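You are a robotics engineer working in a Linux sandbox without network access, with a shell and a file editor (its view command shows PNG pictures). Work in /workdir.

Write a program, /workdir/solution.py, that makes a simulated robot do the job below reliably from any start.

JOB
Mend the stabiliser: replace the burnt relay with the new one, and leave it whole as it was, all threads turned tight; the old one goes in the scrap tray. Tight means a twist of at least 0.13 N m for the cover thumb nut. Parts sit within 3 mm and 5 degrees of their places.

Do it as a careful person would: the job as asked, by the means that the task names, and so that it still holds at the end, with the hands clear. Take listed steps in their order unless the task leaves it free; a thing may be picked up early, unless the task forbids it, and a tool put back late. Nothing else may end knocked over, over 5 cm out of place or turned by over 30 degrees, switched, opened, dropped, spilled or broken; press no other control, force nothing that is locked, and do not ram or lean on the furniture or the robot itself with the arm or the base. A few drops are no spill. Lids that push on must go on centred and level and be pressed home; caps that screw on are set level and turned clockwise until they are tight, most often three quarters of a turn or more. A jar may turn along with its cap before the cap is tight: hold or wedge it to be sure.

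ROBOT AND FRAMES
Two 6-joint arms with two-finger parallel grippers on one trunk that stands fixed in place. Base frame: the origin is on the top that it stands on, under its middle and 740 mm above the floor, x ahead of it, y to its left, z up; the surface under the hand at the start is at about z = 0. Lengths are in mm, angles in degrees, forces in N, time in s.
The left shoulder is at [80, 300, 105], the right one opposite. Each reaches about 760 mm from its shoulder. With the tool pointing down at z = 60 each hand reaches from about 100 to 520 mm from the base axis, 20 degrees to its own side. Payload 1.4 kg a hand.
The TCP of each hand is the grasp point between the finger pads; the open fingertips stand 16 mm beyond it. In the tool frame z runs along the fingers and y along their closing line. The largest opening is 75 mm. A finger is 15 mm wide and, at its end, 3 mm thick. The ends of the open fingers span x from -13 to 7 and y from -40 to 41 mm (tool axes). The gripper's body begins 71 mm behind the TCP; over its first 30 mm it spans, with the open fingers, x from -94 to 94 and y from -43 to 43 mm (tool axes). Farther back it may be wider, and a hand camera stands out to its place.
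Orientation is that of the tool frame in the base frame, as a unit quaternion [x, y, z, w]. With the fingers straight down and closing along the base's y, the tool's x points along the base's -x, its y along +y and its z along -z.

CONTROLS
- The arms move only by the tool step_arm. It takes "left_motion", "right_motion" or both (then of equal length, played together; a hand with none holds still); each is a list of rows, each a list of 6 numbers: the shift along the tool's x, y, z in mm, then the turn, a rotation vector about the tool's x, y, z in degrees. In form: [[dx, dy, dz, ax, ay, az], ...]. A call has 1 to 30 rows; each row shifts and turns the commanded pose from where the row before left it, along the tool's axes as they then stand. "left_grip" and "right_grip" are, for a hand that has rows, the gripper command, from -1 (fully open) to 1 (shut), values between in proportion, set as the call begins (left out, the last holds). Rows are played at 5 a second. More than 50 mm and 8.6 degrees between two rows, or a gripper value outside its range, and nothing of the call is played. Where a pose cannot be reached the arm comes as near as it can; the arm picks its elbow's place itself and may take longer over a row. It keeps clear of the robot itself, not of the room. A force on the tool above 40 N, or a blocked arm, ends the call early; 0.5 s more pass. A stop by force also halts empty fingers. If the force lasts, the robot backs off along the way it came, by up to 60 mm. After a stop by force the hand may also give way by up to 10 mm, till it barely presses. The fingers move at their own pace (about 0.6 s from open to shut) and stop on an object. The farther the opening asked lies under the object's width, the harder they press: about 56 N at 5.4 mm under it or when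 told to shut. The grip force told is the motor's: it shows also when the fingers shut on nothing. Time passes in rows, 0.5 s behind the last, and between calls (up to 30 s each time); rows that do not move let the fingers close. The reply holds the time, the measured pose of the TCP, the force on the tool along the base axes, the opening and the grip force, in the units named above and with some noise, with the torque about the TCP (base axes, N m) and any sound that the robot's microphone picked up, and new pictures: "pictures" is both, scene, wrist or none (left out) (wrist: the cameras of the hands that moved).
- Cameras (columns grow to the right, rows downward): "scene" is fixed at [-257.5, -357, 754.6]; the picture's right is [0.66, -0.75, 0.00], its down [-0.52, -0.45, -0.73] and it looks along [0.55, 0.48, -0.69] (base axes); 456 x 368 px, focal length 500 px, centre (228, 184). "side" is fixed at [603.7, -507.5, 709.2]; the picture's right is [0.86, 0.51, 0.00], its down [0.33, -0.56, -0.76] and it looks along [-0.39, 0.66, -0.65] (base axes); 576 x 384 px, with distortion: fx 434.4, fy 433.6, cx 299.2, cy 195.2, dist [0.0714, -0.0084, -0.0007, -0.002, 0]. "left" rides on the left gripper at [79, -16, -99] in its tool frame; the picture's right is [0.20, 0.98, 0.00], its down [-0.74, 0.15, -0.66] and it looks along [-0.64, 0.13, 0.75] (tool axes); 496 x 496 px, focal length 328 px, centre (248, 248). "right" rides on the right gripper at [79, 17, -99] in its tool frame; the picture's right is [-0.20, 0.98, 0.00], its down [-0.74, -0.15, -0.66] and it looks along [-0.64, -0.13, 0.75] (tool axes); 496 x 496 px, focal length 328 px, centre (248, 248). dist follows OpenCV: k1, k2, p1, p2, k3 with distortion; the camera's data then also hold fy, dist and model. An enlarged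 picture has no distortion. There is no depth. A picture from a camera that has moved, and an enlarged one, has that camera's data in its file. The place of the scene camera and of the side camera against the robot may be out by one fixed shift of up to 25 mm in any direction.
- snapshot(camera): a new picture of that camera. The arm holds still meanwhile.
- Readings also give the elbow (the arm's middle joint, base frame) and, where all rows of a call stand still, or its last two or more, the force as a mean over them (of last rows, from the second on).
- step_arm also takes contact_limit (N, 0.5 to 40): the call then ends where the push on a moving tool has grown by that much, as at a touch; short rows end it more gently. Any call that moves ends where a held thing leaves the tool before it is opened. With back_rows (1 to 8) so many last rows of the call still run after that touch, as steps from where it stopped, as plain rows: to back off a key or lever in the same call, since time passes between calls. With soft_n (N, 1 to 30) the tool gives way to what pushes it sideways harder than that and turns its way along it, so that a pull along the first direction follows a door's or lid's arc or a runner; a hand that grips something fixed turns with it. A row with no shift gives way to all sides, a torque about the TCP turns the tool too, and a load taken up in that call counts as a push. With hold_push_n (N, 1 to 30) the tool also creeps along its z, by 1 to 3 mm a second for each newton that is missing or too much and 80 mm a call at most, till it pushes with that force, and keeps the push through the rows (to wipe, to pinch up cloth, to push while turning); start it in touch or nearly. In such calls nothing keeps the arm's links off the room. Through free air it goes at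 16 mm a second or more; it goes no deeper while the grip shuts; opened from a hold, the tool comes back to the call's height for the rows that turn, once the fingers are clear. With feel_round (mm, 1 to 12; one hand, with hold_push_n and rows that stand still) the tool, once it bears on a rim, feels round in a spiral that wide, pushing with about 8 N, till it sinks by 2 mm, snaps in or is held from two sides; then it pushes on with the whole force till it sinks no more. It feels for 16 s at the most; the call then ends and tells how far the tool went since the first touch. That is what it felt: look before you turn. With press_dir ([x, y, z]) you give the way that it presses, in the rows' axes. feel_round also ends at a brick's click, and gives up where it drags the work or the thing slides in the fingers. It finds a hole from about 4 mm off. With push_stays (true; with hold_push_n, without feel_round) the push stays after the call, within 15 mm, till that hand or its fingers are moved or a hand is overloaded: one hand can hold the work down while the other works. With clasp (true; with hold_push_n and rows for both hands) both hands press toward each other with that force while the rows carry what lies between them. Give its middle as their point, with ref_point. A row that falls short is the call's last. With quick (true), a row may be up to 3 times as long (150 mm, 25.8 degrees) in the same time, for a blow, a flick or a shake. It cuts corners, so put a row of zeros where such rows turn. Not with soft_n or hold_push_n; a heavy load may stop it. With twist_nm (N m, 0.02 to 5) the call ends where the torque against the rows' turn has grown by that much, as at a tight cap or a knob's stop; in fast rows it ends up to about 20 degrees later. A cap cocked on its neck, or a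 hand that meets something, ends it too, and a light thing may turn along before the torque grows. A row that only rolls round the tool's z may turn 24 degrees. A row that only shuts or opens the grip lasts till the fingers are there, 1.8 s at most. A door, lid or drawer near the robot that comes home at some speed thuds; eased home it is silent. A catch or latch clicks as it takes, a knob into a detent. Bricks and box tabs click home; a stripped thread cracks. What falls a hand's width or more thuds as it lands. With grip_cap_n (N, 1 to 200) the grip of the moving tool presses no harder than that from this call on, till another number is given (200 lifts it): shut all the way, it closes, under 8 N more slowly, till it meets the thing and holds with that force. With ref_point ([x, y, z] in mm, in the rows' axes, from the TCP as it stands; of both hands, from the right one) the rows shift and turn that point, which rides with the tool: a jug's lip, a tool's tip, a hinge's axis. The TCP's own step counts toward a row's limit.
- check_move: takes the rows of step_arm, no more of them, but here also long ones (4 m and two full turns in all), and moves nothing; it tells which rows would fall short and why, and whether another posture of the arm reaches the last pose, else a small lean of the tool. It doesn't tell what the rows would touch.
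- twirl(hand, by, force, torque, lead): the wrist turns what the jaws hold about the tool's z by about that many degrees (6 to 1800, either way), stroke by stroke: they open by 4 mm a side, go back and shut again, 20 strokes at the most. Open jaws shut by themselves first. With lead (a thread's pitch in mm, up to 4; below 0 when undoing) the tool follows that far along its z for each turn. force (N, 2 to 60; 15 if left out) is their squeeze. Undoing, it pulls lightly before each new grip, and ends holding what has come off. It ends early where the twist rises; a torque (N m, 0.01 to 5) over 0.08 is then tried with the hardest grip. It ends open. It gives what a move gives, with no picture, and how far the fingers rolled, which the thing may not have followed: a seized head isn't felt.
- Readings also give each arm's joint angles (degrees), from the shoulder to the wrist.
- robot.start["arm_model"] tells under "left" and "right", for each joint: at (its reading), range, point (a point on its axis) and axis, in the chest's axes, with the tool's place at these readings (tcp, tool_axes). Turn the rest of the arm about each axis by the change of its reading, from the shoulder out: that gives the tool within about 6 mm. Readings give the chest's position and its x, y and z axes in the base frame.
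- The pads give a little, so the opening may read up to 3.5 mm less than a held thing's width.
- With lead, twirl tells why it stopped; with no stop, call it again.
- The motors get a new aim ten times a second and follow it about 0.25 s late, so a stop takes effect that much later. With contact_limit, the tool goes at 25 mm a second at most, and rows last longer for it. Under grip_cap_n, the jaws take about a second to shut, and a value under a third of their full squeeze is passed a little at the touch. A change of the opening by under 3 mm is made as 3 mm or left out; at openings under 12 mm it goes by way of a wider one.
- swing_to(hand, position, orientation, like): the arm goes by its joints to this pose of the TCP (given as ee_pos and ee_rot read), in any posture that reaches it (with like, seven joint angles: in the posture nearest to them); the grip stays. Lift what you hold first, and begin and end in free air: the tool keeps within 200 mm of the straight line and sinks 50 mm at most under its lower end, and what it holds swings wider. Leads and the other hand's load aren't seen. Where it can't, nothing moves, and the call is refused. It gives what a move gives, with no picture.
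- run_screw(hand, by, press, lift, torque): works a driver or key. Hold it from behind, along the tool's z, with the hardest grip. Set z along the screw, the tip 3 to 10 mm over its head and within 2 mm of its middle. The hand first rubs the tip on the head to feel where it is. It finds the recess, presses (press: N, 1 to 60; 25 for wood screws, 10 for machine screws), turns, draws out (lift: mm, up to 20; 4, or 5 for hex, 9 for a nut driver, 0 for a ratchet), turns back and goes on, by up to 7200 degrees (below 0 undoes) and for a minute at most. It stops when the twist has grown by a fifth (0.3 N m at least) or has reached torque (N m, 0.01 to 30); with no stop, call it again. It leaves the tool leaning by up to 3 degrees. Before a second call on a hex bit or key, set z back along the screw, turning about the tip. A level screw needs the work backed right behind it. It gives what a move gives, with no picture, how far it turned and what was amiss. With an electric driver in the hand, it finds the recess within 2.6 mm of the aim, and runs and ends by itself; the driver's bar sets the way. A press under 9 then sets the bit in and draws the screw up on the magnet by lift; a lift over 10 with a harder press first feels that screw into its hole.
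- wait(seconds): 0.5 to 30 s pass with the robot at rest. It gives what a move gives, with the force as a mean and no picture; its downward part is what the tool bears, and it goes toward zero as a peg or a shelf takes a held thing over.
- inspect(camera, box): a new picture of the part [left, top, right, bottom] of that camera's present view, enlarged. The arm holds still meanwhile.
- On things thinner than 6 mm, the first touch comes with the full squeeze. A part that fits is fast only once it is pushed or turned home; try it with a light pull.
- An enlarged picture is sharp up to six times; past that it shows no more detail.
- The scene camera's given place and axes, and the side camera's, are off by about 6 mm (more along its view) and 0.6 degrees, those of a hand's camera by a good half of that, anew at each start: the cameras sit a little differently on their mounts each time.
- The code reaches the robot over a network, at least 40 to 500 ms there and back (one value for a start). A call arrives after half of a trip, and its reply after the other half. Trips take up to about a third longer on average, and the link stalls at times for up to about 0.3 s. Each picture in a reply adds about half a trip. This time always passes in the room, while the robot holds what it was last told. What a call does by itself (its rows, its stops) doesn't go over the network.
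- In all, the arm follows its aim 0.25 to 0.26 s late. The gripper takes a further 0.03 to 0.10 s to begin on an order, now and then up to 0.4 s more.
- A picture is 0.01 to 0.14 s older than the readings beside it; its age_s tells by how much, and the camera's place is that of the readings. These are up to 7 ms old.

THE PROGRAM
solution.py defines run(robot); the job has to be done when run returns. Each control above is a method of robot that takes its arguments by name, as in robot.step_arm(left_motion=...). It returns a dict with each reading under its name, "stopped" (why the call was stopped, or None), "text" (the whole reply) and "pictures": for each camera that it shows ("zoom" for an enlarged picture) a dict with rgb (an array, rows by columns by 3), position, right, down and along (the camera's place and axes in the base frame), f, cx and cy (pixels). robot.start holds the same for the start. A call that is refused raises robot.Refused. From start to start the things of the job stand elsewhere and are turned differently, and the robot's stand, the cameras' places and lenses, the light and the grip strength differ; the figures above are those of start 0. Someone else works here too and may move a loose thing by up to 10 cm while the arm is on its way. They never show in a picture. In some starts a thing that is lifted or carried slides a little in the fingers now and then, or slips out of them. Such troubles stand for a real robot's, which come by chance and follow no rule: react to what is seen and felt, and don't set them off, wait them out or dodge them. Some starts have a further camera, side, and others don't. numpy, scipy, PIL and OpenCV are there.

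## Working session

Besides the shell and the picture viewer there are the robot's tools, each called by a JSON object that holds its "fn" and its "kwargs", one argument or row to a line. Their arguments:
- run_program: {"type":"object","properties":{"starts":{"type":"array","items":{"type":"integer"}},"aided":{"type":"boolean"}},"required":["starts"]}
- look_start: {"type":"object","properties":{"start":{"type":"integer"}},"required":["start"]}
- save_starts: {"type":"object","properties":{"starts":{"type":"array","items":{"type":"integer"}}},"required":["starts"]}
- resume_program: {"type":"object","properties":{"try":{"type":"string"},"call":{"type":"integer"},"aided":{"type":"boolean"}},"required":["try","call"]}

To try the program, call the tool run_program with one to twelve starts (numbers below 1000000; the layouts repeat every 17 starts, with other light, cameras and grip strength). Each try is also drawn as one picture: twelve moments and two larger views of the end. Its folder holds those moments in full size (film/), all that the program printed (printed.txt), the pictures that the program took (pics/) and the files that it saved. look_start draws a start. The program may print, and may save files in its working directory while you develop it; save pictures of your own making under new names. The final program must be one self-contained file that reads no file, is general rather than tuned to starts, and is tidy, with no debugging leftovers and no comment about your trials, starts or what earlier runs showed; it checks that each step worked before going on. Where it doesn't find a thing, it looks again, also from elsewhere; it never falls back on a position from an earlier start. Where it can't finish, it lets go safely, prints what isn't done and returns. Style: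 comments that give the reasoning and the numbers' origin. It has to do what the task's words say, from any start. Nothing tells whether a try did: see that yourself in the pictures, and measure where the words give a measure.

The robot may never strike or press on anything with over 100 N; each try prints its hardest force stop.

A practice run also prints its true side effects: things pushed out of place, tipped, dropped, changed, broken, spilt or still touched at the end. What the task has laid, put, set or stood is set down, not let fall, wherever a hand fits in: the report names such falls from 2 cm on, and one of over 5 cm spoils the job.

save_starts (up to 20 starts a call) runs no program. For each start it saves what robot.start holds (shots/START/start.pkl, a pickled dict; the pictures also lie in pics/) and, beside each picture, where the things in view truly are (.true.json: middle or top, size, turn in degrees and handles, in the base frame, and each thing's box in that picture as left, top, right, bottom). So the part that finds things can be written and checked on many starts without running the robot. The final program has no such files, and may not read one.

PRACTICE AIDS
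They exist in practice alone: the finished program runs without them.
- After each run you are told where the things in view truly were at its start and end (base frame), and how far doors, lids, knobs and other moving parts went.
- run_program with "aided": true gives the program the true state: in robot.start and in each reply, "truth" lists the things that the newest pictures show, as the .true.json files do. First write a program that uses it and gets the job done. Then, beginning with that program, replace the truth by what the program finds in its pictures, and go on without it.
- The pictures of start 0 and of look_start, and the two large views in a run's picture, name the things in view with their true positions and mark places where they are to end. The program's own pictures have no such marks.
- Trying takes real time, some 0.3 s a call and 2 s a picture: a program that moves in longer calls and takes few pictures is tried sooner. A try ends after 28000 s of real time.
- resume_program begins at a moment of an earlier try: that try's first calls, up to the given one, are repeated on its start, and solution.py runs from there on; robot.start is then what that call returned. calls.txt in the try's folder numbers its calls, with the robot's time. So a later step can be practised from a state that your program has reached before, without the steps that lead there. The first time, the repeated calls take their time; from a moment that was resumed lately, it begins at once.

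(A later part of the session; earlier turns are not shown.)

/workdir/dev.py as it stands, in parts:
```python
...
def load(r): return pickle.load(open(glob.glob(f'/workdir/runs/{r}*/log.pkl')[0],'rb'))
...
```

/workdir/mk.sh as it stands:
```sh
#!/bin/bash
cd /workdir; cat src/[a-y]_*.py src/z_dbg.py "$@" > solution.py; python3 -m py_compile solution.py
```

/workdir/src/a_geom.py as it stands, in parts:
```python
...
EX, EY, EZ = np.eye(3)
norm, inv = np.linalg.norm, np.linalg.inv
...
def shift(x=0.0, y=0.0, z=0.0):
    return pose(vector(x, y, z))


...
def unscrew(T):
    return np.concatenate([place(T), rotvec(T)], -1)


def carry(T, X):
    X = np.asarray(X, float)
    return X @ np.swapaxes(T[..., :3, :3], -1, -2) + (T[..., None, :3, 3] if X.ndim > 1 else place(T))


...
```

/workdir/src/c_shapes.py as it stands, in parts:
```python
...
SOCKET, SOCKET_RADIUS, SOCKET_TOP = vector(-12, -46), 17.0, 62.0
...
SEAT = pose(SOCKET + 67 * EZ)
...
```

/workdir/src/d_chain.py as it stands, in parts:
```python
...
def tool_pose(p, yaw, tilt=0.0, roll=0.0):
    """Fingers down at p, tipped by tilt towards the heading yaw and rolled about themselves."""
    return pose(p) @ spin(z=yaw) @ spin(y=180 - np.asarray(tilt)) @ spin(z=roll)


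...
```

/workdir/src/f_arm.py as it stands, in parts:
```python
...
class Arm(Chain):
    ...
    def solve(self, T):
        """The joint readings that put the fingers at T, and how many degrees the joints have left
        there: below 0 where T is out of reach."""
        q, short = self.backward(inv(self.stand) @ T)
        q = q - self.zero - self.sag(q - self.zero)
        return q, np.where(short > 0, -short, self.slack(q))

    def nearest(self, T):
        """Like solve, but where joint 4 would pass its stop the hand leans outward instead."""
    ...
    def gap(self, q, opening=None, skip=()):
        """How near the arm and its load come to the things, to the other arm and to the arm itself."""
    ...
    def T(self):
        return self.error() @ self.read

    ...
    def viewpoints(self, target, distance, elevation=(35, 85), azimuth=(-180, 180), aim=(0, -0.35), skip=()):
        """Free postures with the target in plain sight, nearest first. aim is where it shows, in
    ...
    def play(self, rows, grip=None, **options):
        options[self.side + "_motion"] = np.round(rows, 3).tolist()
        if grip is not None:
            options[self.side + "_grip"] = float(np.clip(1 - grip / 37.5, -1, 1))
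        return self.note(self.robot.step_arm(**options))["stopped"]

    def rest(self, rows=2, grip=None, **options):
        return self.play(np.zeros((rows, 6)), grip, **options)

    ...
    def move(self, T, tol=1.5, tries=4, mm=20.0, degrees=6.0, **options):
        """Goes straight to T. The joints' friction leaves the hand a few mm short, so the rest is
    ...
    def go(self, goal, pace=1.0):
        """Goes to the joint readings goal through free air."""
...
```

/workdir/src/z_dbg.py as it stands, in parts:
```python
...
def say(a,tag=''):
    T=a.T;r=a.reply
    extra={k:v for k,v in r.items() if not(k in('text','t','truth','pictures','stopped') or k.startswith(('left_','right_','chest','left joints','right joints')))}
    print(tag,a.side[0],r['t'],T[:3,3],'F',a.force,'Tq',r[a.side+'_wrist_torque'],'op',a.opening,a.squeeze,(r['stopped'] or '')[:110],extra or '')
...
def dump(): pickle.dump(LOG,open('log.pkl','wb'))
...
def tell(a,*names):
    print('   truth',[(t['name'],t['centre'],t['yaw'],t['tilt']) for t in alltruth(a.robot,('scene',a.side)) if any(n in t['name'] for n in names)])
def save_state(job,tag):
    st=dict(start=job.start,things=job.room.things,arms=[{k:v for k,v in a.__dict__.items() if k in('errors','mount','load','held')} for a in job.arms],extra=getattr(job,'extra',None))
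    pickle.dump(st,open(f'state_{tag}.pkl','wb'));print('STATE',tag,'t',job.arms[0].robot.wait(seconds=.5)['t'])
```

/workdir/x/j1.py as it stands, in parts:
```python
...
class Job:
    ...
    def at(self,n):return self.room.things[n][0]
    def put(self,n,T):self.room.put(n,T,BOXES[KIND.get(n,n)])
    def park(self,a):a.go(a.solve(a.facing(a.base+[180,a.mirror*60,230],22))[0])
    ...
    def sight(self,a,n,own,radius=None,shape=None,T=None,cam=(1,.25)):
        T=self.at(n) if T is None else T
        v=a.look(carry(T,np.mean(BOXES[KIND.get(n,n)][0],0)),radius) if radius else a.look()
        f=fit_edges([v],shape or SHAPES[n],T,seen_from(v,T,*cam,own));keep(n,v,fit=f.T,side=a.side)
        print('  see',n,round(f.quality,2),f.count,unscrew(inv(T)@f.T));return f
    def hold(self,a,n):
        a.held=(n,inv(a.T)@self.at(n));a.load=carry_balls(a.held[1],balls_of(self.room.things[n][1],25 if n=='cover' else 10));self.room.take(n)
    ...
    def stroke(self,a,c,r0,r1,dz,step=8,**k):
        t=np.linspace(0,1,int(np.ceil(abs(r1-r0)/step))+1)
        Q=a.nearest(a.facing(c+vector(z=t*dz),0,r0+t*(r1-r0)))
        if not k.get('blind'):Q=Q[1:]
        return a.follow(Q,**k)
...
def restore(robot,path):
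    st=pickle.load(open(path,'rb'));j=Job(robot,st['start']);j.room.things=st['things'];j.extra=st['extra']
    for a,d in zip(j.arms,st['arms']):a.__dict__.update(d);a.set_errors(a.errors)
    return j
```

```bash
cd /workdir && cat src/f_arm.py src/z_dbg.py
```

```text
# -------------------------------------------------------------------- arms

rng = np.random.default_rng(0)


class Arm(Chain):
    """One arm. self.T is where its fingers truly are: the reading, corrected for the joints' zero
    errors, which calibrate() finds from pictures, and for their sag."""

    def __init__(self, robot, side, room, start):
        super().__init__(start, side)
        self.robot, self.side, self.room = robot, side, room
        room.arms.append(self)
        self.mirror = 1 if side == "left" else -1
        self.set_errors(np.zeros(11))
        self.load = np.zeros((0, 4))
        self.note(start)
        self.whole = start["pictures"][side]
        self.mount = self.given_mount = inv(self.read) @ View(self.whole).T
        shoulder, elbow, knuckle = self.points[1:4]
        # The forearm sets out from 60 mm above the elbow; the motor of joint 5 juts out in front.
        knee = elbow + 60 * turn(-76.2 * self.axes[2]) @ unit(knuckle - elbow)
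        motor = self.wrist + 55 * unit(np.cross(self.wrist - knuckle, self.axes[3]))
        self.bulk = ((1, beads(shoulder + 0.3 * (elbow - shoulder), elbow, 38, 44, 5)),
                     (2, beads(knee, knuckle, 42, 38, 6)), (3, beads(self.wrist, motor, 40, 38, 2)))

    # -- kinematics

    def sag(self, q):
        """The gears yield to the hand's weight: degrees for each 100 mm of its lever on a joint."""
        links = np.stack(self.links(q), -3)
        hand = carry(links[..., 5:, :, :] @ self.tool, (-44, 0, -110))
        points, axes = (np.einsum("...jab,jb->...ja", links[..., :3, :3], v) for v in (self.points, self.axes))
        return np.cross(axes, hand - points - place(links))[..., 2] * [0, -0.18, 0, -0.44, -0.77, 0] / 100

    def set_errors(self, errors):
        """Six zero errors, then a shift and a tilt of the whole arm. The readings have been made to
        agree with the fingers' place in the start posture, and with their pitch under its sag."""
        self.errors, self.zero = errors, errors[:6]
        home = self.forward(self.home + self.zero + self.sag(self.home))
        self.stand = pose(place(self.tool)) @ screw(np.r_[errors[6:], 0] - [0, 0, 0, 0, 0.83, 0]) @ pose(-place(home))

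    def true_pose(self, q):
        return self.stand @ self.forward(q + self.zero + self.sag(q))

    def solve(self, T):
        """The joint readings that put the fingers at T, and how many degrees the joints have left
        there: below 0 where T is out of reach."""
        q, short = self.backward(inv(self.stand) @ T)
        q = q - self.zero - self.sag(q - self.zero)
        return q, np.where(short > 0, -short, self.slack(q))

    def nearest(self, T):
        """Like solve, but where joint 4 would pass its stop the hand leans outward instead."""
        for _ in range(6):
            q = self.solve(T)[0]
            lean = np.maximum(q[..., 3] - (self.high[3] - 1.5), 0)
            if lean.max() < 0.05:
                break
            T = pose(place(T), turn(-0.75 * lean[..., None] * bearing(self.signs[0] * q[..., 0] + 90)) @ T[..., :3, :3])
        return np.clip(q, self.low + 1, self.high - 1)

    def facing(self, p, tilt=0.0, roll=0.0):
        """The pose at p with the fingers tipped away from this arm's base."""
        return tool_pose(p, heading(p - self.base), tilt, roll)

    # -- clearance

    def hand(self, opening):
        fingers = [finger_points(FINGER_BALLS, finger, opening, self.mirror) for finger in (-1, 1)]
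        return np.vstack(fingers + [HAND_BALLS * [1, self.mirror, 1, 1]])

    def balls(self, q, opening=None):
        links = [self.stand @ link for link in self.links(q + self.zero)]
        hand = self.hand(self.opening if opening is None else opening)
        return [carry_balls(links[j], balls) for j, balls in self.bulk] + [
            carry_balls(links[5] @ self.tool, balls) for balls in (hand, self.load)]

    def gap(self, q, opening=None, skip=()):
        """How near the arm and its load come to the things, to the other arm and to the arm itself."""
        upper, fore, wrist, hand, load = self.balls(q, opening)
        front = np.concatenate([hand, load], -2)
        gap = np.minimum(self.room.gap(np.concatenate([fore, wrist, front], -2), skip), ball_gap(front, upper))
        gap = np.minimum(gap, self.room.gap(upper, (*skip, self.side)))
        for other in self.room.arms:
            if other is not self and "arms" not in skip:
                mine = np.concatenate([upper, fore, wrist, front], -2)
                gap = np.minimum(gap, ball_gap(mine, np.vstack(other.balls(other.q))) - 10)
        return gap

    def route(self, goal, margin=14.0):
        """Postures that lead to the goal. If the direct way isn't free, the hand first draws up
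        and in and comes down at the end, by the least that gives the margin."""
        ends = np.array([self.q, goal])
        spare = np.minimum(self.gap(ends) - 1.5, margin)

        def free(a, b, first, last):
            # Beside an obstacle the margin starts at what is there and grows with the distance.
            n = int(np.clip(abs(b - a).max() / 2.5, 4, 50))
            way = np.linspace(a, b, n + 1)
            run = np.cumsum(norm(np.diff(place(self.forward(way)), axis=0, prepend=place(self.forward(way[:1]))), axis=-1), 0)
            need = np.minimum(np.minimum(first + 0.15 * run, last + 0.15 * (run[-1] - run)), margin)
            return (self.gap(way) >= need).all(0)

        if free(*ends, *spare):
            return ends[1:]
        for size in (0.4, 1.0, 1.0, 2.0):
            vias = []
            for q, at_end in zip(ends, spare):
                T = self.true_pose(q)
                yaw = self.signs[0] * q[0]
                step = vector(*rng.uniform([-110, -40, -10], [40, 40, 170], (60, 3)).T) * size
                via = self.nearest(shift(*(step @ turn(yaw * EZ).T).T) @ T)
                via[:, 0] = np.clip(via[:, 0] + rng.normal(0, 12 * size, 60) * (np.arange(60) % 2), self.low[0], self.high[0])
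                if size > 1:
                    via[::2, 3:] += (ends[:, 3:].mean(0) - q[3:]) * rng.uniform(0, 2, (30, 3))
                via = via[(self.gap(via) > margin) & (self.slack(via) > 0)]
                vias.append(via[free(np.broadcast_to(q, via.shape), via, at_end, margin)] if len(via) else via)
            ways = [np.array([self.q, a, b, goal]) for a in vias[0] for b in vias[1]]
            ways.sort(key=lambda way: norm(np.diff(way, axis=0) * [1, 1, 1, 0.6, 0.6, 0.3], axis=1).sum())
            for way in ways[:10] + ways[10::max(1, len(ways) // 25)]:
                if free(way[1], way[2], margin, margin):
                    return way[1:]
        raise Stuck(f"the {self.side} arm found no free way")

    # -- readings

    def note(self, reply):
        key = self.side + "_"
        self.reply = reply
        self.read = pose(reply[key + "ee_pos"], Rotation.from_quat(reply[key + "ee_rot"]).as_matrix())
        self.q = np.array(reply[key + "joint angles"])[self.joints]
        self.force = np.array(reply[key + "force"])
        self.opening, self.squeeze = reply[key + "opening"], reply[key + "grasp_force"]
        return reply

    def error(self):
        return self.true_pose(self.q) @ inv(self.forward(self.q))

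    @property
    def T(self):
        return self.error() @ self.read

    # -- pictures

    def view_of(self, picture):
        view = View(picture)
        view.q, view.read = self.q, view.T @ inv(self.given_mount)
        view.tool = self.error() @ view.read
        view.T = view.tool @ self.mount
        hulls = [finger_points(hull, finger, self.opening, self.mirror) for finger in (-1, 1) for hull in FINGER_HULLS]
        for hull in hulls + [corners(*RAIL_BOX)]:
            view.hide(carry(view.tool, hull))
        return view

    def look(self, at=None, radius=30.0):
        """A picture from the hand's camera; with at, an enlarged one of the ball around it."""
        if at is None:
            return self.view_of(self.robot.snapshot(camera=self.side)["pictures"][self.side])
        box = zoom_box(self.whole, carry(inv(self.T @ self.mount), at), radius)
        return self.view_of(self.robot.inspect(camera=self.side, box=box)["pictures"]["zoom"])

    def viewpoints(self, target, distance, elevation=(35, 85), azimuth=(-180, 180), aim=(0, -0.35), skip=()):
        """Free postures with the target in plain sight, nearest first. aim is where it shows, in
        focal lengths from the picture's middle: the fingers fill much of the lower half."""
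        far, up, around, roll = rng.uniform(*np.array([distance, elevation, azimuth, (-180, 180)]).T, (6000, 4)).T
        ray = unit([*aim, 1])
        straighten = pose(R=turn(unit(np.cross(ray, EZ)) * between(ray, EZ)))
        cameras = tool_pose(target, around + 180, 90 - up, roll) @ shift(z=-far) @ straighten
        q, slack = self.solve(cameras @ inv(self.mount))
        order = np.argsort(norm((q - self.q) * [1, 1, 1, 1, 1, 0.6], axis=1))
        order = order[slack[order] > 3][:400]
        q, sight = q[order], np.linspace(target, place(cameras[order]), 25, axis=1)[:, 2:]
        sight = np.concatenate([sight, np.full(sight.shape[:-1] + (1,), 2.0)], -1)
        good = (self.gap(q) > 20) & (self.room.gap(sight, (*skip, "table")) > 0)
        for other in self.room.arms:
            if other is not self and "arms" not in skip:
                good &= ball_gap(sight, np.vstack(other.balls(other.q)[:4])) > 0
        return q[good]

    def find_mount(self):
        """The camera sits up to 10 mm off its given place; the fingers' outlines tell how far."""
        view = self.look()
        view.hidden[:] = 0
        fit = fit_edges([view], lambda eye: finger_shape(self.opening, self.mirror), view.tool,
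                        [4, 4, 4, 0.35, 0.35, 0.35])
        if fit.quality > 0.7:
            self.mount = inv(fit.T) @ view.T
        return fit

    # -- motion

    def play(self, rows, grip=None, **options):
        options[self.side + "_motion"] = np.round(rows, 3).tolist()
        if grip is not None:
            options[self.side + "_grip"] = float(np.clip(1 - grip / 37.5, -1, 1))
        return self.note(self.robot.step_arm(**options))["stopped"]

    def rest(self, rows=2, grip=None, **options):
        return self.play(np.zeros((rows, 6)), grip, **options)

    def follow(self, postures, blind=False, **options):
        """Plays the rows that lead through these joint readings; tells why it stopped, if it did.
        The first row starts from the reading, and so makes up for what the hand lags. That would
        wind up a force against a fixed thing; so, blind, it starts from the first posture."""
        poses = self.forward(np.asarray(postures))
        if not blind:
            poses = np.concatenate([self.read[None], poses])
        rows = unscrew(inv(poses[:-1]) @ poses[1:])
        for i in range(0, len(rows), 30):
            stopped = self.play(rows[i:i + 30], **options)
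            if stopped:
                return stopped
        return None

    def straight(self, T, mm=20.0, degrees=6.0):
        """Joint readings along the straight way to T."""
        start = self.T
        way, twist = place(T) - place(start), rotvec(inv(start) @ T)
        n = int(np.ceil(max(norm(way) / mm, norm(twist) / degrees, 1e-3)))
        k = np.arange(1, n + 1)[:, None] / n
        return self.nearest(pose(place(start) + k * way, start[:3, :3] @ turn(k * twist)))

    def move(self, T, tol=1.5, tries=4, mm=20.0, degrees=6.0, **options):
        """Goes straight to T. The joints' friction leaves the hand a few mm short, so the rest is
        sent again until the readings are within tol (mm, and half as many degrees)."""
        for _ in range(tries):
            postures = self.straight(T, mm, degrees)
            stopped = self.follow(postures, **options)
            if stopped:
                return stopped
            miss = unscrew(inv(self.read) @ self.forward(postures[-1]))
            if norm(miss[:3]) < tol and norm(miss[3:]) < max(tol / 2, 0.6):
                break
        return None

    def go(self, goal, pace=1.0):
        """Goes to the joint readings goal through free air."""
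        postures = [self.q]
        for q in self.route(goal):
            way = self.forward(np.linspace(postures[-1], q, 20))
            run = norm(unscrew(inv(way[:-1]) @ way[1:]).reshape(-1, 2, 3), axis=2).sum(0)
            n = int(np.ceil(max(run[0] / 32, run[1] / 6.5, abs(q - postures[-1]).max() / 6, 1) / pace))
            postures += list(np.linspace(postures[-1], q, n + 1)[1:])
        stopped = self.follow(postures[1:])
        if stopped:
            raise Stuck(f"the {self.side} arm was stopped on its way: {stopped}")


def zoom_box(picture, Xc, radius):
    """The box around a ball at Xc (camera axes), kept inside the picture and under 6 times."""
    h, w = picture["rgb"].shape[:2]
    half = np.clip(picture["f"] * radius / max(Xc[2], 1), min(h, w) / 12, min(h, w) / 2)
    u, v = Xc[:2] / max(Xc[2], 1) * picture["f"] + [picture["cx"], picture["cy"]]
    u, v = np.clip(u, half, w - half), np.clip(v, half, h - half)
    return [int(u - half), int(v - half), int(u + half), int(v + half)]


def seen_from(view, T, mm, degrees, own=(0, 0, 0, 0, 0, 0)):
    """The uncertainty of a thing's pose T: its own, and that of the camera that shows it."""
    A = np.eye(6)
    A[:3, 3:] = np.cross(carry(inv(T), place(view.T)), np.eye(3)).T * np.pi / 180
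    return A @ np.diag(np.repeat([mm, degrees], 3) ** 2.0) @ A.T + np.diag(np.square(own, dtype=float))


def calibrate(sights, guess):
    """Finds the arms' errors and the stabiliser's pose on the table from sights of it: (arm, view,
    fit). Returns that pose and, for each sight, how many standard deviations it is off."""
    arms = list(dict.fromkeys(arm for arm, _, _ in sights))
    # Play in the gears leaves about 0.4 mm and 0.12 degrees that no fixed error explains.
    weights = np.array([inv(np.linalg.cholesky(fit.cov + seen_from(view, fit.T, 0.4, 0.12))) for _, view, fit in sights])
    seen = np.array([inv(fit.T) @ view.T @ inv(view.read @ arm.mount) @ arm.forward(view.q) for arm, view, fit in sights])
    owner, q = np.array([arms.index(arm) for arm, _, _ in sights]), np.array([view.q for _, view, _ in sights])

    def located(x):
        return guess @ screw(np.r_[x[0], x[1], 0, 0, 0, x[2]])

    def misses(x):
        tools = np.zeros(seen.shape)
        for k, arm in enumerate(arms):
            arm.set_errors(x[3 + 11 * k:14 + 11 * k])
            tools[owner == k] = arm.true_pose(q[owner == k])
        return np.einsum("nab,nb->na", weights, unscrew(seen @ inv(tools) @ located(x)))

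    # The errors' usual sizes: half a degree at the big joints, 1 to 3 degrees at the wrist.
    spread = np.r_[30, 30, 10, np.tile([0.5, 0.5, 0.5, 2, 1.5, 2.5, 1.2, 1.2, 1.2, 0.25, 0.4], len(arms))]
    x = least_squares(lambda x: np.r_[misses(x).ravel(), x / spread],
                      np.r_[0, 0, 0, np.concatenate([arm.errors for arm in arms])], loss="soft_l1", f_scale=2).x
    return located(x), np.sqrt((misses(x) ** 2).mean(1))

import pickle,time
np.set_printoptions(precision=1,suppress=True,linewidth=170)
LOG=[]
def truth(r,name): return [t for t in r['truth'] if t['name']==name]
def say(a,tag=''):
    T=a.T;r=a.reply
    extra={k:v for k,v in r.items() if not(k in('text','t','truth','pictures','stopped') or k.startswith(('left_','right_','chest','left joints','right joints')))}
    print(tag,a.side[0],r['t'],T[:3,3],'F',a.force,'Tq',r[a.side+'_wrist_torque'],'op',a.opening,a.squeeze,(r['stopped'] or '')[:110],extra or '')
def keep(tag,v,**k):
    LOG.append(dict(tag=tag,rgb=np.uint8(np.clip(v.rgb+.5,0,255)),f=v.f,c=v.c,T=v.T,hidden=np.packbits(v.hidden),tool=getattr(v,'tool',None),q=getattr(v,'q',None),read=getattr(v,'read',None),**k));return v
def dump(): pickle.dump(LOG,open('log.pkl','wb'))
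def alltruth(robot,cams=('scene','side','left','right')):
    seen={}
    for c in cams:
        try: r=robot.snapshot(camera=c)
        except robot.Refused: continue
        seen.update({(t['name'],tuple(t['centre'])):t for t in r.get('truth',[]) if 'centre' in t})
    return list(seen.values())
def tell(a,*names):
    print('   truth',[(t['name'],t['centre'],t['yaw'],t['tilt']) for t in alltruth(a.robot,('scene',a.side)) if any(n in t['name'] for n in names)])
def save_state(job,tag):
    st=dict(start=job.start,things=job.room.things,arms=[{k:v for k,v in a.__dict__.items() if k in('errors','mount','load','held')} for a in job.arms],extra=getattr(job,'extra',None))
    pickle.dump(st,open(f'state_{tag}.pkl','wb'));print('STATE',tag,'t',job.arms[0].robot.wait(seconds=.5)['t'])
```

```bash
cd /workdir && cat x/j1.py x/e8.py dev.py mont.py
```

```text
SHAPES={'relay':relay_shape,'burnt':burnt_shape,'cover':cover_shape,'chassis':chassis_shape,'holder':holder_shape,'tray':tray_shape,'nut0':nut_shape,'nut1':nut_shape}
KIND={'burnt':'relay','nut0':'nut','nut1':'nut'}
def lying(p,yaw,face=0):
    return pose(vector(p[...,0],p[...,1],17.5))@spin(z=yaw-90)@spin(x=-90)@spin(z=face)@shift(z=-14)
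class Job:
    def __init__(self,robot,start=None):
        self.robot,self.room=robot,Room();self.start=start=start or robot.start;room=self.room
        self.arms=self.L,self.R=[Arm(robot,s,room,start) for s in('left','right')]
        for a in self.arms:
            a.note(robot.start);a.held=None
            room.put(a.side,pose(a.base),[((-38,-38,0),(45,38,135)),((-36,-100,0),(36,100,3))])
        room.put('foot',np.eye(4),[((-47,-47,0),(47,47,50)),((-30,-30,0),(30,30,110))])
        room.put('mast',shift(z=90)@spin(y=-25),[((-20,-20,0),(20,20,600))])
    def at(self,n):return self.room.things[n][0]
    def put(self,n,T):self.room.put(n,T,BOXES[KIND.get(n,n)])
    def park(self,a):a.go(a.solve(a.facing(a.base+[180,a.mirror*60,230],22))[0])
    def whole(self,S):
        self.put('chassis',S);self.put('cover',S)
        for i in(0,1):self.put(f'nut{i}',S@pose(STUDS[i]+122*EZ))
    def setup(self):
        room=self.room
        for t in alltruth(self.robot):
            c,n=t['centre'],t['name'];T=shift(c[0],c[1])@spin(z=t['yaw']+90)
            if n=='leaflet':
                room.put(n,T@shift(-96)@spin(y=20),[((0,-210,0),(30,210,282))]);room.put('back',T@shift(96)@spin(y=-20),[((-30,-210,0),(0,210,282))])
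            elif n=='voltage stabiliser':self.whole(T);S=S0=T
            elif n=='relay holder':self.put('holder',T)
            elif n=='scrap tray':self.put('tray',T)
            elif n=='new relay':self.put('relay',lying(np.array(c),t['yaw']))
        for a in self.arms:
            a.move(a.facing(a.base+[200,a.mirror*60,150]),tries=1);a.find_mount();self.park(a)
        sights=[]
        for a in self.arms:
            seen=[]
            for k in range(7):
                Q=a.viewpoints(place(S)+110*EZ,(170,270),(30,88),skip=('cover','chassis'))
                if seen: Q=Q[np.argsort(-norm((Q[:,None]-np.array(seen))*[1,1,1,1,1,.6],axis=2).min(1))[len(Q)//8:]]
                a.go(Q[0]);a.rest(1);seen.append(a.q)
                v=a.look();f=fit_edges([v],closed_shape,S,seen_from(v,S,*((8,2.5) if k==0 else (4,1))))
                if f.quality>.6:sights.append((a,v,f));S,e=calibrate(sights,S)
            self.park(a)
        print('S',unscrew(inv(S0)@S),e,[a.errors for a in self.arms]);self.whole(S)
    def sight(self,a,n,own,radius=None,shape=None,T=None,cam=(1,.25)):
        T=self.at(n) if T is None else T
        v=a.look(carry(T,np.mean(BOXES[KIND.get(n,n)][0],0)),radius) if radius else a.look()
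        f=fit_edges([v],shape or SHAPES[n],T,seen_from(v,T,*cam,own));keep(n,v,fit=f.T,side=a.side)
        print('  see',n,round(f.quality,2),f.count,unscrew(inv(T)@f.T));return f
    def hold(self,a,n):
        a.held=(n,inv(a.T)@self.at(n));a.load=carry_balls(a.held[1],balls_of(self.room.things[n][1],25 if n=='cover' else 10));self.room.take(n)
    def let_go(self,a,opening):
        n,G=a.held;self.put(n,a.T@G);a.held=None;a.load=np.zeros((0,4));a.rest(3,grip=opening)
    def stroke(self,a,c,r0,r1,dz,step=8,**k):
        t=np.linspace(0,1,int(np.ceil(abs(r1-r0)/step))+1)
        Q=a.nearest(a.facing(c+vector(z=t*dz),0,r0+t*(r1-r0)))
        if not k.get('blind'):Q=Q[1:]
        return a.follow(Q,**k)
    def nut_arm(self,c):
        best=None
        for a in self.arms:
            rolls=np.arange(-120,121,4.);T=a.facing(c,0,rolls);q=a.nearest(T);lean=between(a.true_pose(q)[:,:3,2],-EZ)
            ok=(a.gap(q,32,('cover','chassis','nut0','nut1','arms'))>12)&(lean<3)&(abs(q[:,5])<115)&(norm(place(a.true_pose(q))-c,axis=1)<1)
            lab,n=ndimage.label(ok)
            for k in range(1,n+1):
                r=rolls[lab==k];sc=r[-1]-r[0]-.2*norm(c-a.base)
                if best is None or sc>best[0]:best=(sc,a,r[0],r[-1])
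        return best[1:]
    def undo(self,i,spot):
        n=f'nut{i}';c=place(self.at(n))+20*EZ;a,lo,hi=self.nut_arm(c);print(a.side,lo,hi)
        left=[k for k in(0,1) if place(self.at(f'nut{k}'))[2]>100]
        a.rest(1,grip=34);a.go(a.nearest(a.facing(c+28*EZ,6)))
        for z in(28,0):
            a.move(a.facing(c+z*EZ),tol=.8,tries=5)
            f=self.sight(a,'cover',[1,1,0,0,0,.5],shape=lambda e:cover_shape(e,left));c=carry(f.T,STUDS[i]+128*EZ)+14*EZ
        self.stroke(a,c,0,hi,0)
        for k in range(20):
            p0=a.T;a.rest(2,grip=0,grip_cap_n=40)
            if k<2:print('shift on closing',unscrew(inv(p0)@a.T),a.opening,a.squeeze)
            dz=(hi-lo)/360;self.stroke(a,c,hi,lo,dz,blind=True);c=c+dz*EZ
            if k>5:
                z0=a.T[2,3];a.play([[0,0,-5,0,0,0]]*2);dz=a.T[2,3]-z0
                if dz>3:break
                a.play([[0,0,5,0,0,0]]*2)
            a.rest(2,grip=34);self.stroke(a,c,lo,hi,0,step=16)
        print('strokes',k+1)
        self.put(n,a.T@shift(z=20)@spin(y=180));self.hold(a,n)
        a.move(shift(z=18)@a.T,tries=1)
        a.go(a.nearest(a.facing(spot+45*EZ)));a.move(a.facing(spot+30*EZ))
        a.move(a.facing(spot+12*EZ),tries=1,mm=2,contact_limit=4);say(a,'down')
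        self.let_go(a,34);a.move(a.facing(spot+55*EZ),tries=1);self.put(n,self.sight(a,n,[2,2,0,0,0,0],25,T=pose(spot)).T);tell(a,'nut')
        self.park(a)
    def cover_off(self,yaw=-48):
        a=self.R;G=tool_pose([0,0,146],90,30);S=self.at('cover')
        a.rest(1,grip=36);a.go(a.nearest(shift(z=40)@S@G))
        f=self.sight(a,'cover',[2,2,0,0,0,1]);self.put('cover',f.T)
        a.move(f.T@G,tol=1);a.rest(3,grip=0,grip_cap_n=200);say(a,'shut');T0=a.T;self.hold(a,'cover')
        for z in(10,20,40,100):a.move(shift(z=z)@T0,tries=2,mm=8)
        tell(a,'cover');self.sight(a,'cover',[2,2,2,2,2,2],T=a.T@a.held[1])
        T=pose(a.base+290*bearing(yaw))@spin(z=yaw-90)@shift(z=-45.6)
        a.go(a.nearest(shift(z=40)@T@G),.6);a.move(shift(z=15)@T@G)
        a.move(shift(z=-10)@T@G,tries=1,mm=3,contact_limit=6);say(a,'down')
        self.let_go(a,40);a.move(shift(z=40)@a.T,tries=1);self.put('cover',self.sight(a,'cover',[2,2,2,2,2,2]).T);tell(a,'cover');self.park(a)
def restore(robot,path):
    st=pickle.load(open(path,'rb'));j=Job(robot,st['start']);j.room.things=st['things'];j.extra=st['extra']
    for a,d in zip(j.arms,st['arms']):a.__dict__.update(d);a.set_errors(a.errors)
    return j
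def run(robot):
  try:
    j=Job(robot);j.setup();save_state(j,'cal')
    j.undo(0,np.array([200,400,0.]));j.undo(1,np.array([330,-300,0.]));save_state(j,'nuts');j.cover_off();save_state(j,'open')
  finally: dump()
import glob,pickle,sys
from PIL import Image
from mont import mont
exec(''.join(open(f).read() for f in sorted(glob.glob('/workdir/src/[a-y]_*.py'))))
np.set_printoptions(precision=2,suppress=True,linewidth=170)
def show(view,items,sc=1,gamma=.7):
    im=(255*(np.clip(view.rgb,0,255)/255.)**gamma).astype(np.uint8)
    im[(view.hidden>0)&(cv2.erode(view.hidden,np.ones((3,3)))==0)]=(255,0,255)
    if sc!=1: im=cv2.resize(im,None,fx=sc,fy=sc,interpolation=cv2.INTER_CUBIC)
    for shape,T in items:
        loc=inv(view.T)@T
        f=edge_profiles(view,loc,shape(inv(loc)[:3,3]),8)
        if f is None: continue
        off,tr=edge_offsets(f[0],f[1],1.5)
        for uv,o,t in zip(f[4],off,tr):
            col=(0,255,0) if t>0 and abs(o)<1.2 else (255,0,0)
            cv2.circle(im,tuple(int(x) for x in ((uv+.5)*sc-.5)*16),14,col,-1,cv2.LINE_AA,4)
    return Image.fromarray(im)
def load(r): return pickle.load(open(glob.glob(f'/workdir/runs/{r}*/log.pkl')[0],'rb'))
def keepmask(view,T,edges):
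    X = carry(T, edges[:, :3]);uv = view.pixel(X)
    along = view.pixel(X + 0.01 * edges[:, 3:6] @ T[:3, :3].T) - uv
    return (X[:, 2] > 20) & view.shows(uv) & (np.linalg.norm(along, axis=1) * X[:, 2] > 0.002 * view.f)
def refine(groups,D,sig,gates=(3,3,2,2,1.5,1.5,1.2,1.2),verbose=True):
    """groups: dicts(views=[(view,shape(eye,D))],T,cov,[T0]); D: dict of params; sig: dict of prior sigmas"""
    names=list(sig);D=dict(D);D0=dict(D);n=len(names)
    for g in groups: g.setdefault('T0',g['T'].copy())
    for gate in gates:
        S=np.diag([1/sig[k]**2 for k in names]);b=S@np.array([D0[k]-D[k] for k in names]);back=[];rs=[]
        for g in groups:
            Js,Ks,os,ws=[],[],[],[]
            for v,shape in g['views']:
                loc=inv(v.T)@g['T'];eye=inv(loc)[:3,3];E=shape(eye,D)
                f=edge_profiles(v,loc,E,int(max(10,3*gate)))
                if f is None: continue
                keep=keepmask(v,loc,E);off,tr=edge_offsets(f[0],f[1],gate);K=np.zeros((len(off),n))
                for i,k in enumerate(names):
                    for h in(.01,-.01):
                        E2=shape(eye,{**D,k:D[k]+h})
                        if E2.shape==E.shape:
                            d=((v.pixel(carry(loc,E2[keep,:3]))-f[4])*f[5]).sum(1)/h
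                            if abs(d).max()<200:K[:,i]=d;break
                Js.append(f[2]);Ks.append(K);os.append(off);ws.append(f[3]*tr/(1+(off/(.5*gate))**2)**2)
            if not Js: back.append(None);continue
            J,K,o,w=map(np.concatenate,(Js,Ks,os,ws));rs.append((w@o**2,w.sum()))
            P=np.linalg.inv(g['cov']);H=J.T@(w[:,None]*J)+P;C=J.T@(w[:,None]*K);r=J.T@(w*o)-P@unscrew(inv(g['T0'])@g['T'])
            Hi=np.linalg.inv(H);S+=K.T@(w[:,None]*K)-C.T@Hi@C;b+=K.T@(w*o)-C.T@Hi@r;back.append((Hi,C,r))
        d=np.linalg.solve(S,b)
        for k,x in zip(names,d):D[k]+=x
        for g,bk in zip(groups,back):
            if bk:g['T']=g['T']@screw(bk[0]@(bk[2]-bk[1]@d));g['post']=bk[0]
    rs=np.array(rs).sum(0);sd=np.sqrt(np.diag(np.linalg.inv(S)))
    if verbose:print('rms',round(np.sqrt(rs[0]/rs[1]),3),' '.join(f'{k}={D[k]:.2f}({s:.2f})' for k,s in zip(names,sd)))
    return D
def asview(l):
    v=View.__new__(View);v.rgb=l['rgb'].astype(np.float32);v.h,v.w=v.rgb.shape[:2];v.f=l['f'];v.c=l['c'];v.T=l['T'].copy();v.tool=l['tool']
    v.hidden=np.unpackbits(l['hidden'])[:v.h*v.w].reshape(v.h,v.w).copy();return v
import sys
from PIL import Image, ImageDraw
def mont(files,out,cols,scale=1,labels=None):
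    ims=[Image.open(f).convert('RGB') if isinstance(f,str) else f for f in files]
    ims=[i.resize((int(i.width*scale),int(i.height*scale)),Image.LANCZOS) for i in ims]
    w=max(i.width for i in ims);h=max(i.height for i in ims)
    rows=(len(ims)+cols-1)//cols
    M=Image.new('RGB',(w*cols,h*rows))
    for k,i in enumerate(ims):
        d=ImageDraw.Draw(i); d.text((3,3),labels[k] if labels else (files[k][-28:] if isinstance(files[k],str) else str(k)),fill=(255,255,0))
        M.paste(i,(k%cols*w,k//cols*h))
    M.save(out)
if __name__=='__main__':
    mont(sys.argv[4:],sys.argv[1],int(sys.argv[2]),float(sys.argv[3]))
```

View /workdir/start0/pics/000_side.png

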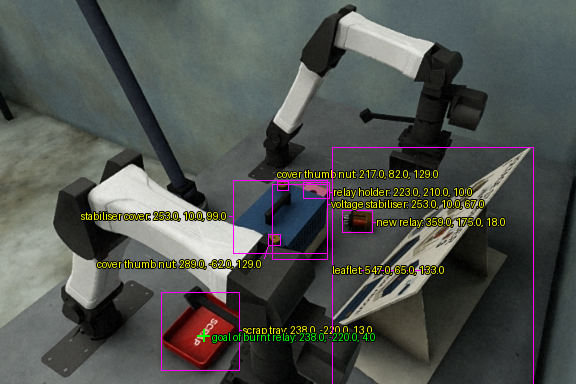

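```bash
cd /workdir && python3 -c "
import json
for c in ['scene','side']:
    d=json.load(open(f'shots/0/pics/000_{c}.true.json')) 
    print(json.dumps(d)[:2500])
" ; ls shots/0 shots/0/pics; ls runs
```

```text
{"time_s": 0.0, "things": [{"name": "stabiliser cover", "centre": [253.0, 10.0, 99.0], "size": [186.0, 122.0, 106.0], "yaw": -90.0, "tilt": 0, "foot_top_z": [46.0, 152.0], "handles": [[253.0, 10.0, 146.0]], "box": [194, 162, 317, 276]}, {"name": "new relay", "centre": [359.0, 175.0, 18.0], "size": [35.0, 35.0, 67.0], "yaw": 20.0, "tilt": 90, "foot_top_z": [0.0, 35.0], "box": [215, 157, 238, 179]}, {"name": "cover thumb nut", "centre": [289.0, -62.0, 129.0], "size": [22.0, 22.0, 13.0], "yaw": -90.0, "tilt": 0, "foot_top_z": [122.0, 135.0], "box": [293, 201, 307, 213]}, {"name": "cover thumb nut", "centre": [217.0, 82.0, 129.0], "size": [22.0, 22.0, 13.0], "yaw": -90.0, "tilt": 0, "foot_top_z": [122.0, 135.0], "box": [205, 184, 218, 197]}, {"name": "scrap", "top": [238.0, -220.0, 4.0], "size": [114.0, 94.0], "yaw": -90.0}, {"name": "scrap tray", "centre": [238.0, -220.0, 13.0], "size": [120.0, 100.0, 25.0], "yaw": -90.0, "tilt": 0, "foot_top_z": [0.0, 25.0], "box": [307, 276, 376, 347]}, {"name": "relay holder", "centre": [223.0, 210.0, 10.0], "size": [60.0, 60.0, 20.0], "yaw": -90.0, "tilt": 0, "foot_top_z": [0.0, 20.0], "box": [149, 184, 190, 219]}, {"name": "leaflet", "centre": [547.0, 65.0, 133.0], "size": [420.0, 193.0, 265.0], "yaw": -99.0, "tilt": 0, "foot_top_z": [0.0, 265.0], "box": [226, 13, 440, 231]}, {"name": "voltage stabiliser", "centre": [253.0, 10.0, 67.0], "size": [192.0, 128.0, 133.0], "yaw": -90.0, "tilt": 0, "foot_top_z": [0.0, 133.0], "box": [194, 189, 314, 291]}]}
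{"time_s": 0.0, "things": [{"name": "stabiliser cover", "centre": [253.0, 10.0, 99.0], "size": [186.0, 122.0, 106.0], "yaw": -90.0, "tilt": 0, "foot_top_z": [46.0, 152.0], "handles": [[253.0, 10.0, 146.0]], "box": [233, 180, 327, 253]}, {"name": "new relay", "centre": [359.0, 175.0, 18.0], "size": [35.0, 35.0, 67.0], "yaw": 20.0, "tilt": 90, "foot_top_z": [0.0, 35.0], "box": [342, 210, 372, 232]}, {"name": "cover thumb nut", "centre": [289.0, -62.0, 129.0], "size": [22.0, 22.0, 13.0], "yaw": -90.0, "tilt": 0, "foot_top_z": [122.0, 135.0], "box": [268, 234, 280, 245]}, {"name": "cover thumb nut", "centre": [217.0, 82.0, 129.0], "size": [22.0, 22.0, 13.0], "yaw": -90.0, "tilt": 0, "foot_top_z": [122.0, 135.0], "box": [277, 181, 288, 190]}, {"name": "scrap", "top": [238.0, -220.0, 4.0], "size": [114.0, 94.0], "yaw": -90.0}, {"name": "scrap tray", "centre": [238.0, -220.0, 13.0], "size": [120.0, 100.0, 25.0], "yaw": -90.0, "tilt": 0, "foot_top_z": [0.0, 25.0], "box": [161, 292, 239, 370]}, {"name": "relay holder", "centre": [223.0, 210.0, 10.0], "size": [60.0, 60.0, 20.0], "yaw": -90.0, "tilt": 0, "foot_top_z": [0.0, 20.0], "box": [303, 182, 329, 198]}, {"name": "leaflet", "centre": [547.0, 65.0, 133.0], "size": [420.0, 193.0, 265.0], "yaw": -99.0, "tilt": 0, "foot_top_z": [0.0, 265.0], "box": [332, 147, 533, 395]}, {"name": "voltage stabiliser", "centre": [253.0, 10.0, 67.0], "size": [192.0, 128.0, 133.0], "yaw": -90.0, "tilt": 0, "foot_top_z": [0.0, 133.0], "box": [272, 184, 327, 259]}]}
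shots/0:
pics
start.pkl

shots/0/pics:
000_left.json
000_left.png
000_left.true.json
000_right.json
000_right.png
000_right.true.json
000_scene.json
000_scene.png
000_scene.true.json
000_side.json
000_side.png
000_side.true.json
002_start13
003_start0
004_start0
005_start0
005_start3
005_start7
005_start9
006_start0
007_start0
008_start0
009_start0
010_start0
010_start13
010_start4
010_start5
010_start9
011_start9
012_start0
012_start13
012_start2
012_start3
012_start8
012_start9
013_start9
```

```bash
cd /workdir && python3 - <<'E'
import re
s=open('src/f_arm.py').read()
s=s.replace("""        rows = unscrew(inv(poses[:-1]) @ poses[1:])
        for i in range(0, len(rows), 30):""","""        rows = unscrew(inv(poses[:-1]) @ poses[1:])
        # A row may shift by 50 mm and turn by 8.6 degrees; a longer one is played in parts.
        parts = 1 + (norm(rows.reshape(-1, 2, 3), axis=2) // [49, 8.5]).max(1).astype(int)
        rows = np.repeat(rows / parts[:, None], parts, 0)
        for i in range(0, len(rows), 30):""")
open('src/f_arm.py','w').write(s)
s=open('x/j1.py').read()
s=s.replace("self.stroke(a,c,lo,hi,0,step=16)","self.stroke(a,c,lo,hi,0)")
open('x/j1.py','w').write(s)
E
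./mk.sh x/j1.py x/e8.py
```

```text
(no output)
```

{"fn": "run_program", "kwargs": {
  "starts": [9],
  "aided": true
}}

```text
start 9: the program ran to its end; ended at 493 s after 225 calls; force stops 0; side effects: none; picture: runs/014_start9/film.png
truly, at the start (base frame, mm): stabiliser cover middle [253.0, 10.0, 99.0], turned -90.0 degrees; new relay middle [303.0, 280.0, 18.0], turned 1.0 degrees; cover thumb nut middle [289.0, -62.0, 129.0], turned -90.0 degrees; cover thumb nut middle [217.0, 82.0, 129.0], turned -90.0 degrees; scrap top [238.0, -220.0, 4.0], turned -90.0 degrees; scrap tray middle [238.0, -220.0, 13.0], turned -90.0 degrees; relay holder middle [223.0, 210.0, 10.0], turned -90.0 degrees; voltage stabiliser middle [253.0, 10.0, 67.0], turned -90.0 degrees; leaflet middle [601.0, -28.0, 133.0], turned -97.0 degrees
truly, at the end (base frame, mm): stabiliser cover middle [250.0, -514.0, 53.0], turned 132.0 degrees; new relay middle [303.0, 280.0, 18.0], turned 1.0 degrees; cover thumb nut middle [328.0, -300.0, 7.0], turned -52.0 degrees; cover thumb nut middle [201.0, 400.0, 7.0], turned -21.0 degrees; burnt relay middle [241.0, -36.0, 81.0], turned -90.0 degrees; scrap top [238.0, -220.0, 4.0], turned -90.0 degrees; scrap tray middle [238.0, -220.0, 13.0], turned -90.0 degrees; relay holder middle [223.0, 210.0, 10.0], turned -90.0 degrees; voltage stabiliser middle [253.0, 10.0, 67.0], turned -90.0 degrees
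   0.1  0.1]
  see cover 0.89 210 [ 0.2  0.4 -0.  -0.   0.1  0.1]
shift on closing [ 0.1 -1.9 -0.   0.2  0.1  0.1] 20.6 36.0
shift on closing [-0.9  0.7  0.6 -0.2  0.2  0.3] 20.4 33.9
strokes 10
down l 255.9 [199.9 400.   22. ] F [ 0.1 -1.1  0.1] Tq [0.0, -0.05, -0.01] op 20.4 35.8 stopped in row 6 (left hand): the force on the tool changed by as much as was asked; the commanded pose now li {'stopped in row 6 (left hand)': "the force on the tool changed by as much as was asked; the commanded pose now lies on the row's line, as far along as the tool got"}
  see nut0 0.59 41 [ 1.3  0.9  0.6  0.1 -0.  -0. ]
   truth [('cover thumb nut', [289.0, -62.0, 129.0], -90.0, 0), ('cover thumb nut', [201.0, 400.0, 7.0], -21.0, 0)]
right -120.0 120.0
  see cover 0.9 125 [-1.1  0.4 -0.4  0.1  0.2  0.2]
  see cover 0.87 101 [-0.4 -0.5 -0.2  0.1  0.1  0. ]
shift on closing [-0.  -1.1  1.2 -0.2 -0.  -0. ] 19.9 33.9
shift on closing [-0.3 -1.   0.5  0.4 -0.   0. ] 20.6 36.7
strokes 10
down r 445.7 [ 329.8 -301.4   18.9] F [2.4 0.  1.2] Tq [0.01, 0.04, 0.03] op 20.6 37.0 stopped in row 9 (right hand): the force on the tool changed by as much as was asked; the commanded pose now l {'stopped in row 9 (right hand)': "the force on the tool changed by as much as was asked; the commanded pose now lies on the row's line, as far along as the tool got"}
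  see nut1 0.58 40 [-1.6 -1.   0.4 -0.   0.  -0. ]
   truth [('cover thumb nut', [328.0, -300.0, 7.0], -52.0, 0), ('cover thumb nut', [201.0, 400.0, 7.0], -21.0, 0)]
STATE nuts t 451.9
  see cover 0.84 82 [-0.6  1.7 -0.   0.1  0.1  0.3]
shut r 462.3 [252.9  11.9 144.9] F [1.2 0.4 0. ] Tq [0.08, 0.0, 0.01] op 13.9 57.1  
   truth [('stabiliser cover', [251.0, 8.0, 199.0], -90.0, 0), ('cover thumb nut', [328.0, -300.0, 7.0], -52.0, 0), ('cover thumb nut', [201.0, 400.0, 7.0], -21.0, 0)]
  see cover 0.95 75 [-0.8 -1.   0.2 -0.   0.  -0.1]
down r 486.8 [ 252.  -516.3   98.7] F [ 0.   0.1 -0.8] Tq [-0.09, -0.2, 0.01] op 13.7 56.9 stopped in row 8 (right hand): the force on the tool changed by as much as was asked; the commanded pose now l {'stopped in row 8 (right hand)': "the force on the tool changed by as much as was asked; the commanded pose now lies on the row's line, as far along as the tool got"}
  see cover 0.84 80 [-0.2 -1.9  0.4 -0.2 -0.2  0.2]
   truth [('stabiliser cover', [250.0, -514.0, 53.0], 132.0, 0), ('cover thumb nut', [328.0, -300.0, 7.0], -52.0, 0), ('cover thumb nut', [201.0, 400.0, 7.0], -21.0, 0)]
STATE open t 492.9
```

View /workdir/runs/014_start9/film.png

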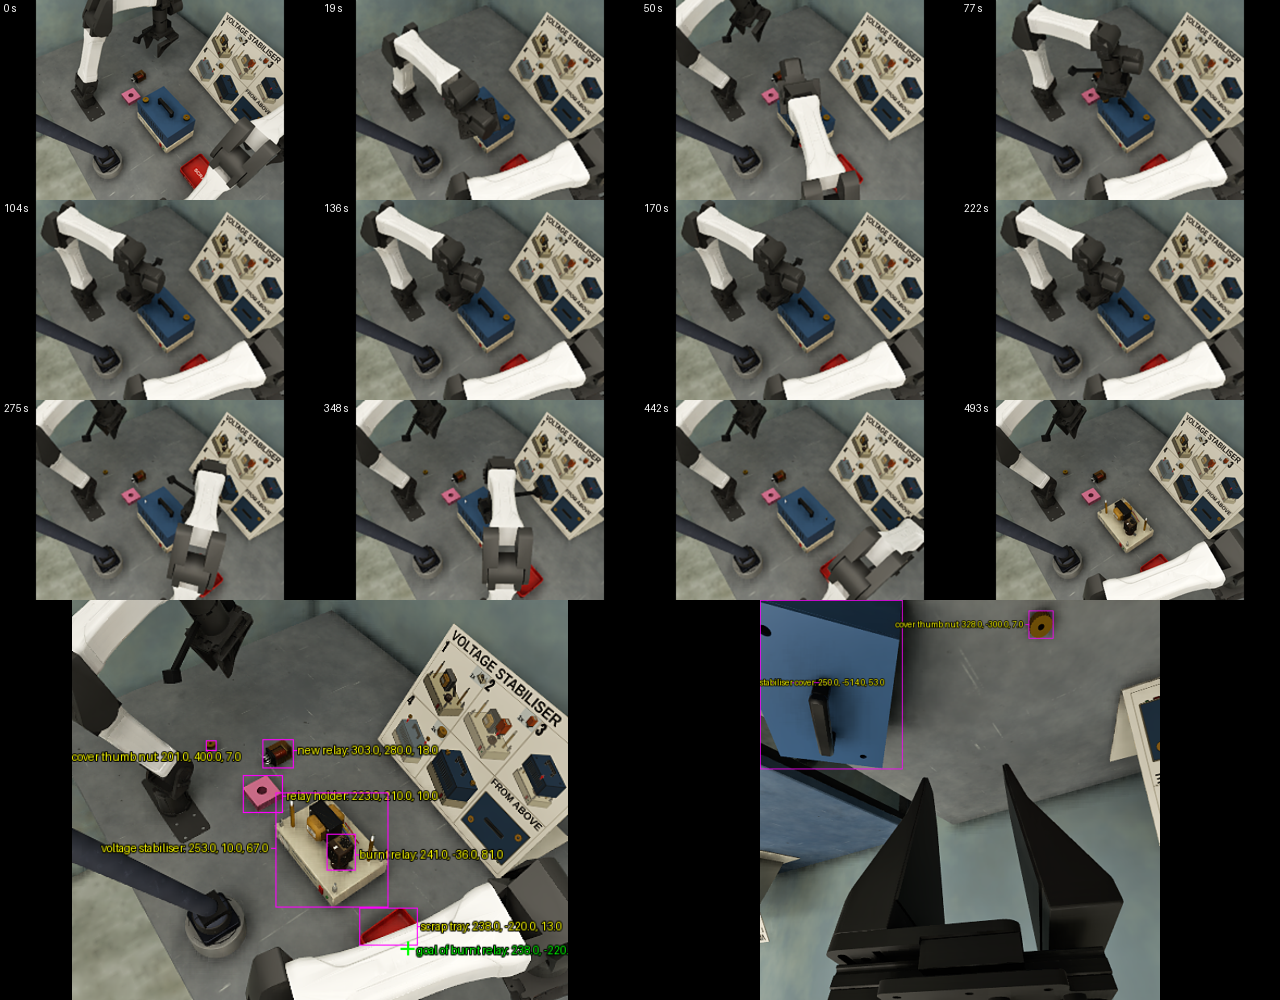

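```bash
cd /workdir && ls runs/014_start9 runs/014_start9/film; tail -5 runs/014_start9/calls.txt | cut -c1-200; grep -n "wait" runs/014_start9/calls.txt | cut -c1-200; head -12 runs/014_start9/printed.txt
```

```text
runs/014_start9:
calls.txt
film
film.png
log.pkl
pics
printed.txt
solution.py
state_cal.pkl
state_nuts.pkl
state_open.pkl

runs/014_start9/film:
00_0s.png
01_19s.png
02_50s.png
03_77s.png
04_104s.png
05_136s.png
06_170s.png
07_222s.png
08_275s.png
09_348s.png
10_442s.png
11_493s.png
221 489.5 s snapshot
222 489.7 s snapshot
223 489.9 s snapshot
224 491.8 s step_arm
225 492.9 s wait
55:55 72.5 s wait
192:192 451.9 s wait
225:225 492.9 s wait
S [ 0.8  0.7  0.   0.   0.  -0. ] [0.9 0.4 1.1 0.7 1.3 0.5 1.  0.6 0.6 0.5 0.7 0.8 0.4 0.5] [array([-0.4,  0. ,  0.4, -1.8, -0.8,  3.5,  0.2,  0.3,  0.4,  0. , -0.4]), array([-0. ,  0.1,  0.2,  2.2,  0.4,  2.6, -0.2, -0.3,  0.7,  0. , -0.1])]
STATE cal t 72.5
left -120.0 116.0
  see cover 0.95 223 [ 0.4  0.4 -0.  -0.   0.1  0.1]
  see cover 0.89 210 [ 0.2  0.4 -0.  -0.   0.1  0.1]
shift on closing [ 0.1 -1.9 -0.   0.2  0.1  0.1] 20.6 36.0
shift on closing [-0.9  0.7  0.6 -0.2  0.2  0.3] 20.4 33.9
strokes 10
down l 255.9 [199.9 400.   22. ] F [ 0.1 -1.1  0.1] Tq [0.0, -0.05, -0.01] op 20.4 35.8 stopped in row 6 (left hand): the force on the tool changed by as much as was asked; the commanded pose now li {'stopped in row 6 (left hand)': "the force on the tool changed by as much as was asked; the commanded pose now lies on the row's line, as far along as the tool got"}
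  see nut0 0.59 41 [ 1.3  0.9  0.6  0.1 -0.  -0. ]
   truth [('cover thumb nut', [289.0, -62.0, 129.0], -90.0, 0), ('cover thumb nut', [201.0, 400.0, 7.0], -21.0, 0)]
right -120.0 120.0
```

```bash
cd /workdir && cat > x/e9.py <<'E'
def run(robot):
  try:
    j=restore(robot,'/workdir/runs/014_start9/state_open.pkl');S=j.at('chassis');j.put('burnt',S@SEAT)
    for a in j.arms:
        seen=[]
        for k in range(4):
            Q=a.viewpoints(carry(S,SOCKET+70*EZ),(130,230),(25,80),skip=('burnt','chassis'))
            if seen: Q=Q[np.argsort(-norm((Q[:,None]-np.array(seen))*[1,1,1,1,1,.6],axis=2).min(1))[len(Q)//8:]]
            a.go(Q[0]);a.rest(1);seen.append(a.q)
            j.sight(a,'chassis',[.5,.5,.3,.1,.1,.2]);j.sight(a,'burnt',[.5,.5,.5,.3,.3,.5],50)
        j.park(a)
    a=j.R
    G=S@SEAT@tool_pose([0,0,30],90,0,0)
    print(a.solve(G),a.solve(shift(z=40)@G),a.gap(a.nearest(G),50))
    a.rest(1,grip=50);a.go(a.nearest(shift(z=45)@G));j.sight(a,'burnt',[.5,.5,.5,.3,.3,.5],50)
    a.move(G,tol=.8);say(a,'at');a.rest(3,grip=0,grip_cap_n=200);say(a,'shut');j.hold(a,'burnt');T0=a.T
    j.sight(a,'burnt',[1,1,1,1,1,1],50,T=a.T@a.held[1])
    for k in range(14):
        a.play([[0,0,-2,0,0,0]]*2+[[0]*6]*2);say(a,'pull')
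        if a.T[2,3]-T0[2,3]>24:break
    tell(a,'relay','stabiliser');j.sight(a,'burnt',[1,1,1,1,1,1],50,T=a.T@a.held[1])
    save_state(j,'pulled')
  finally: dump()
E
./mk.sh x/j1.py x/e9.py
```

```text
(no output)
```

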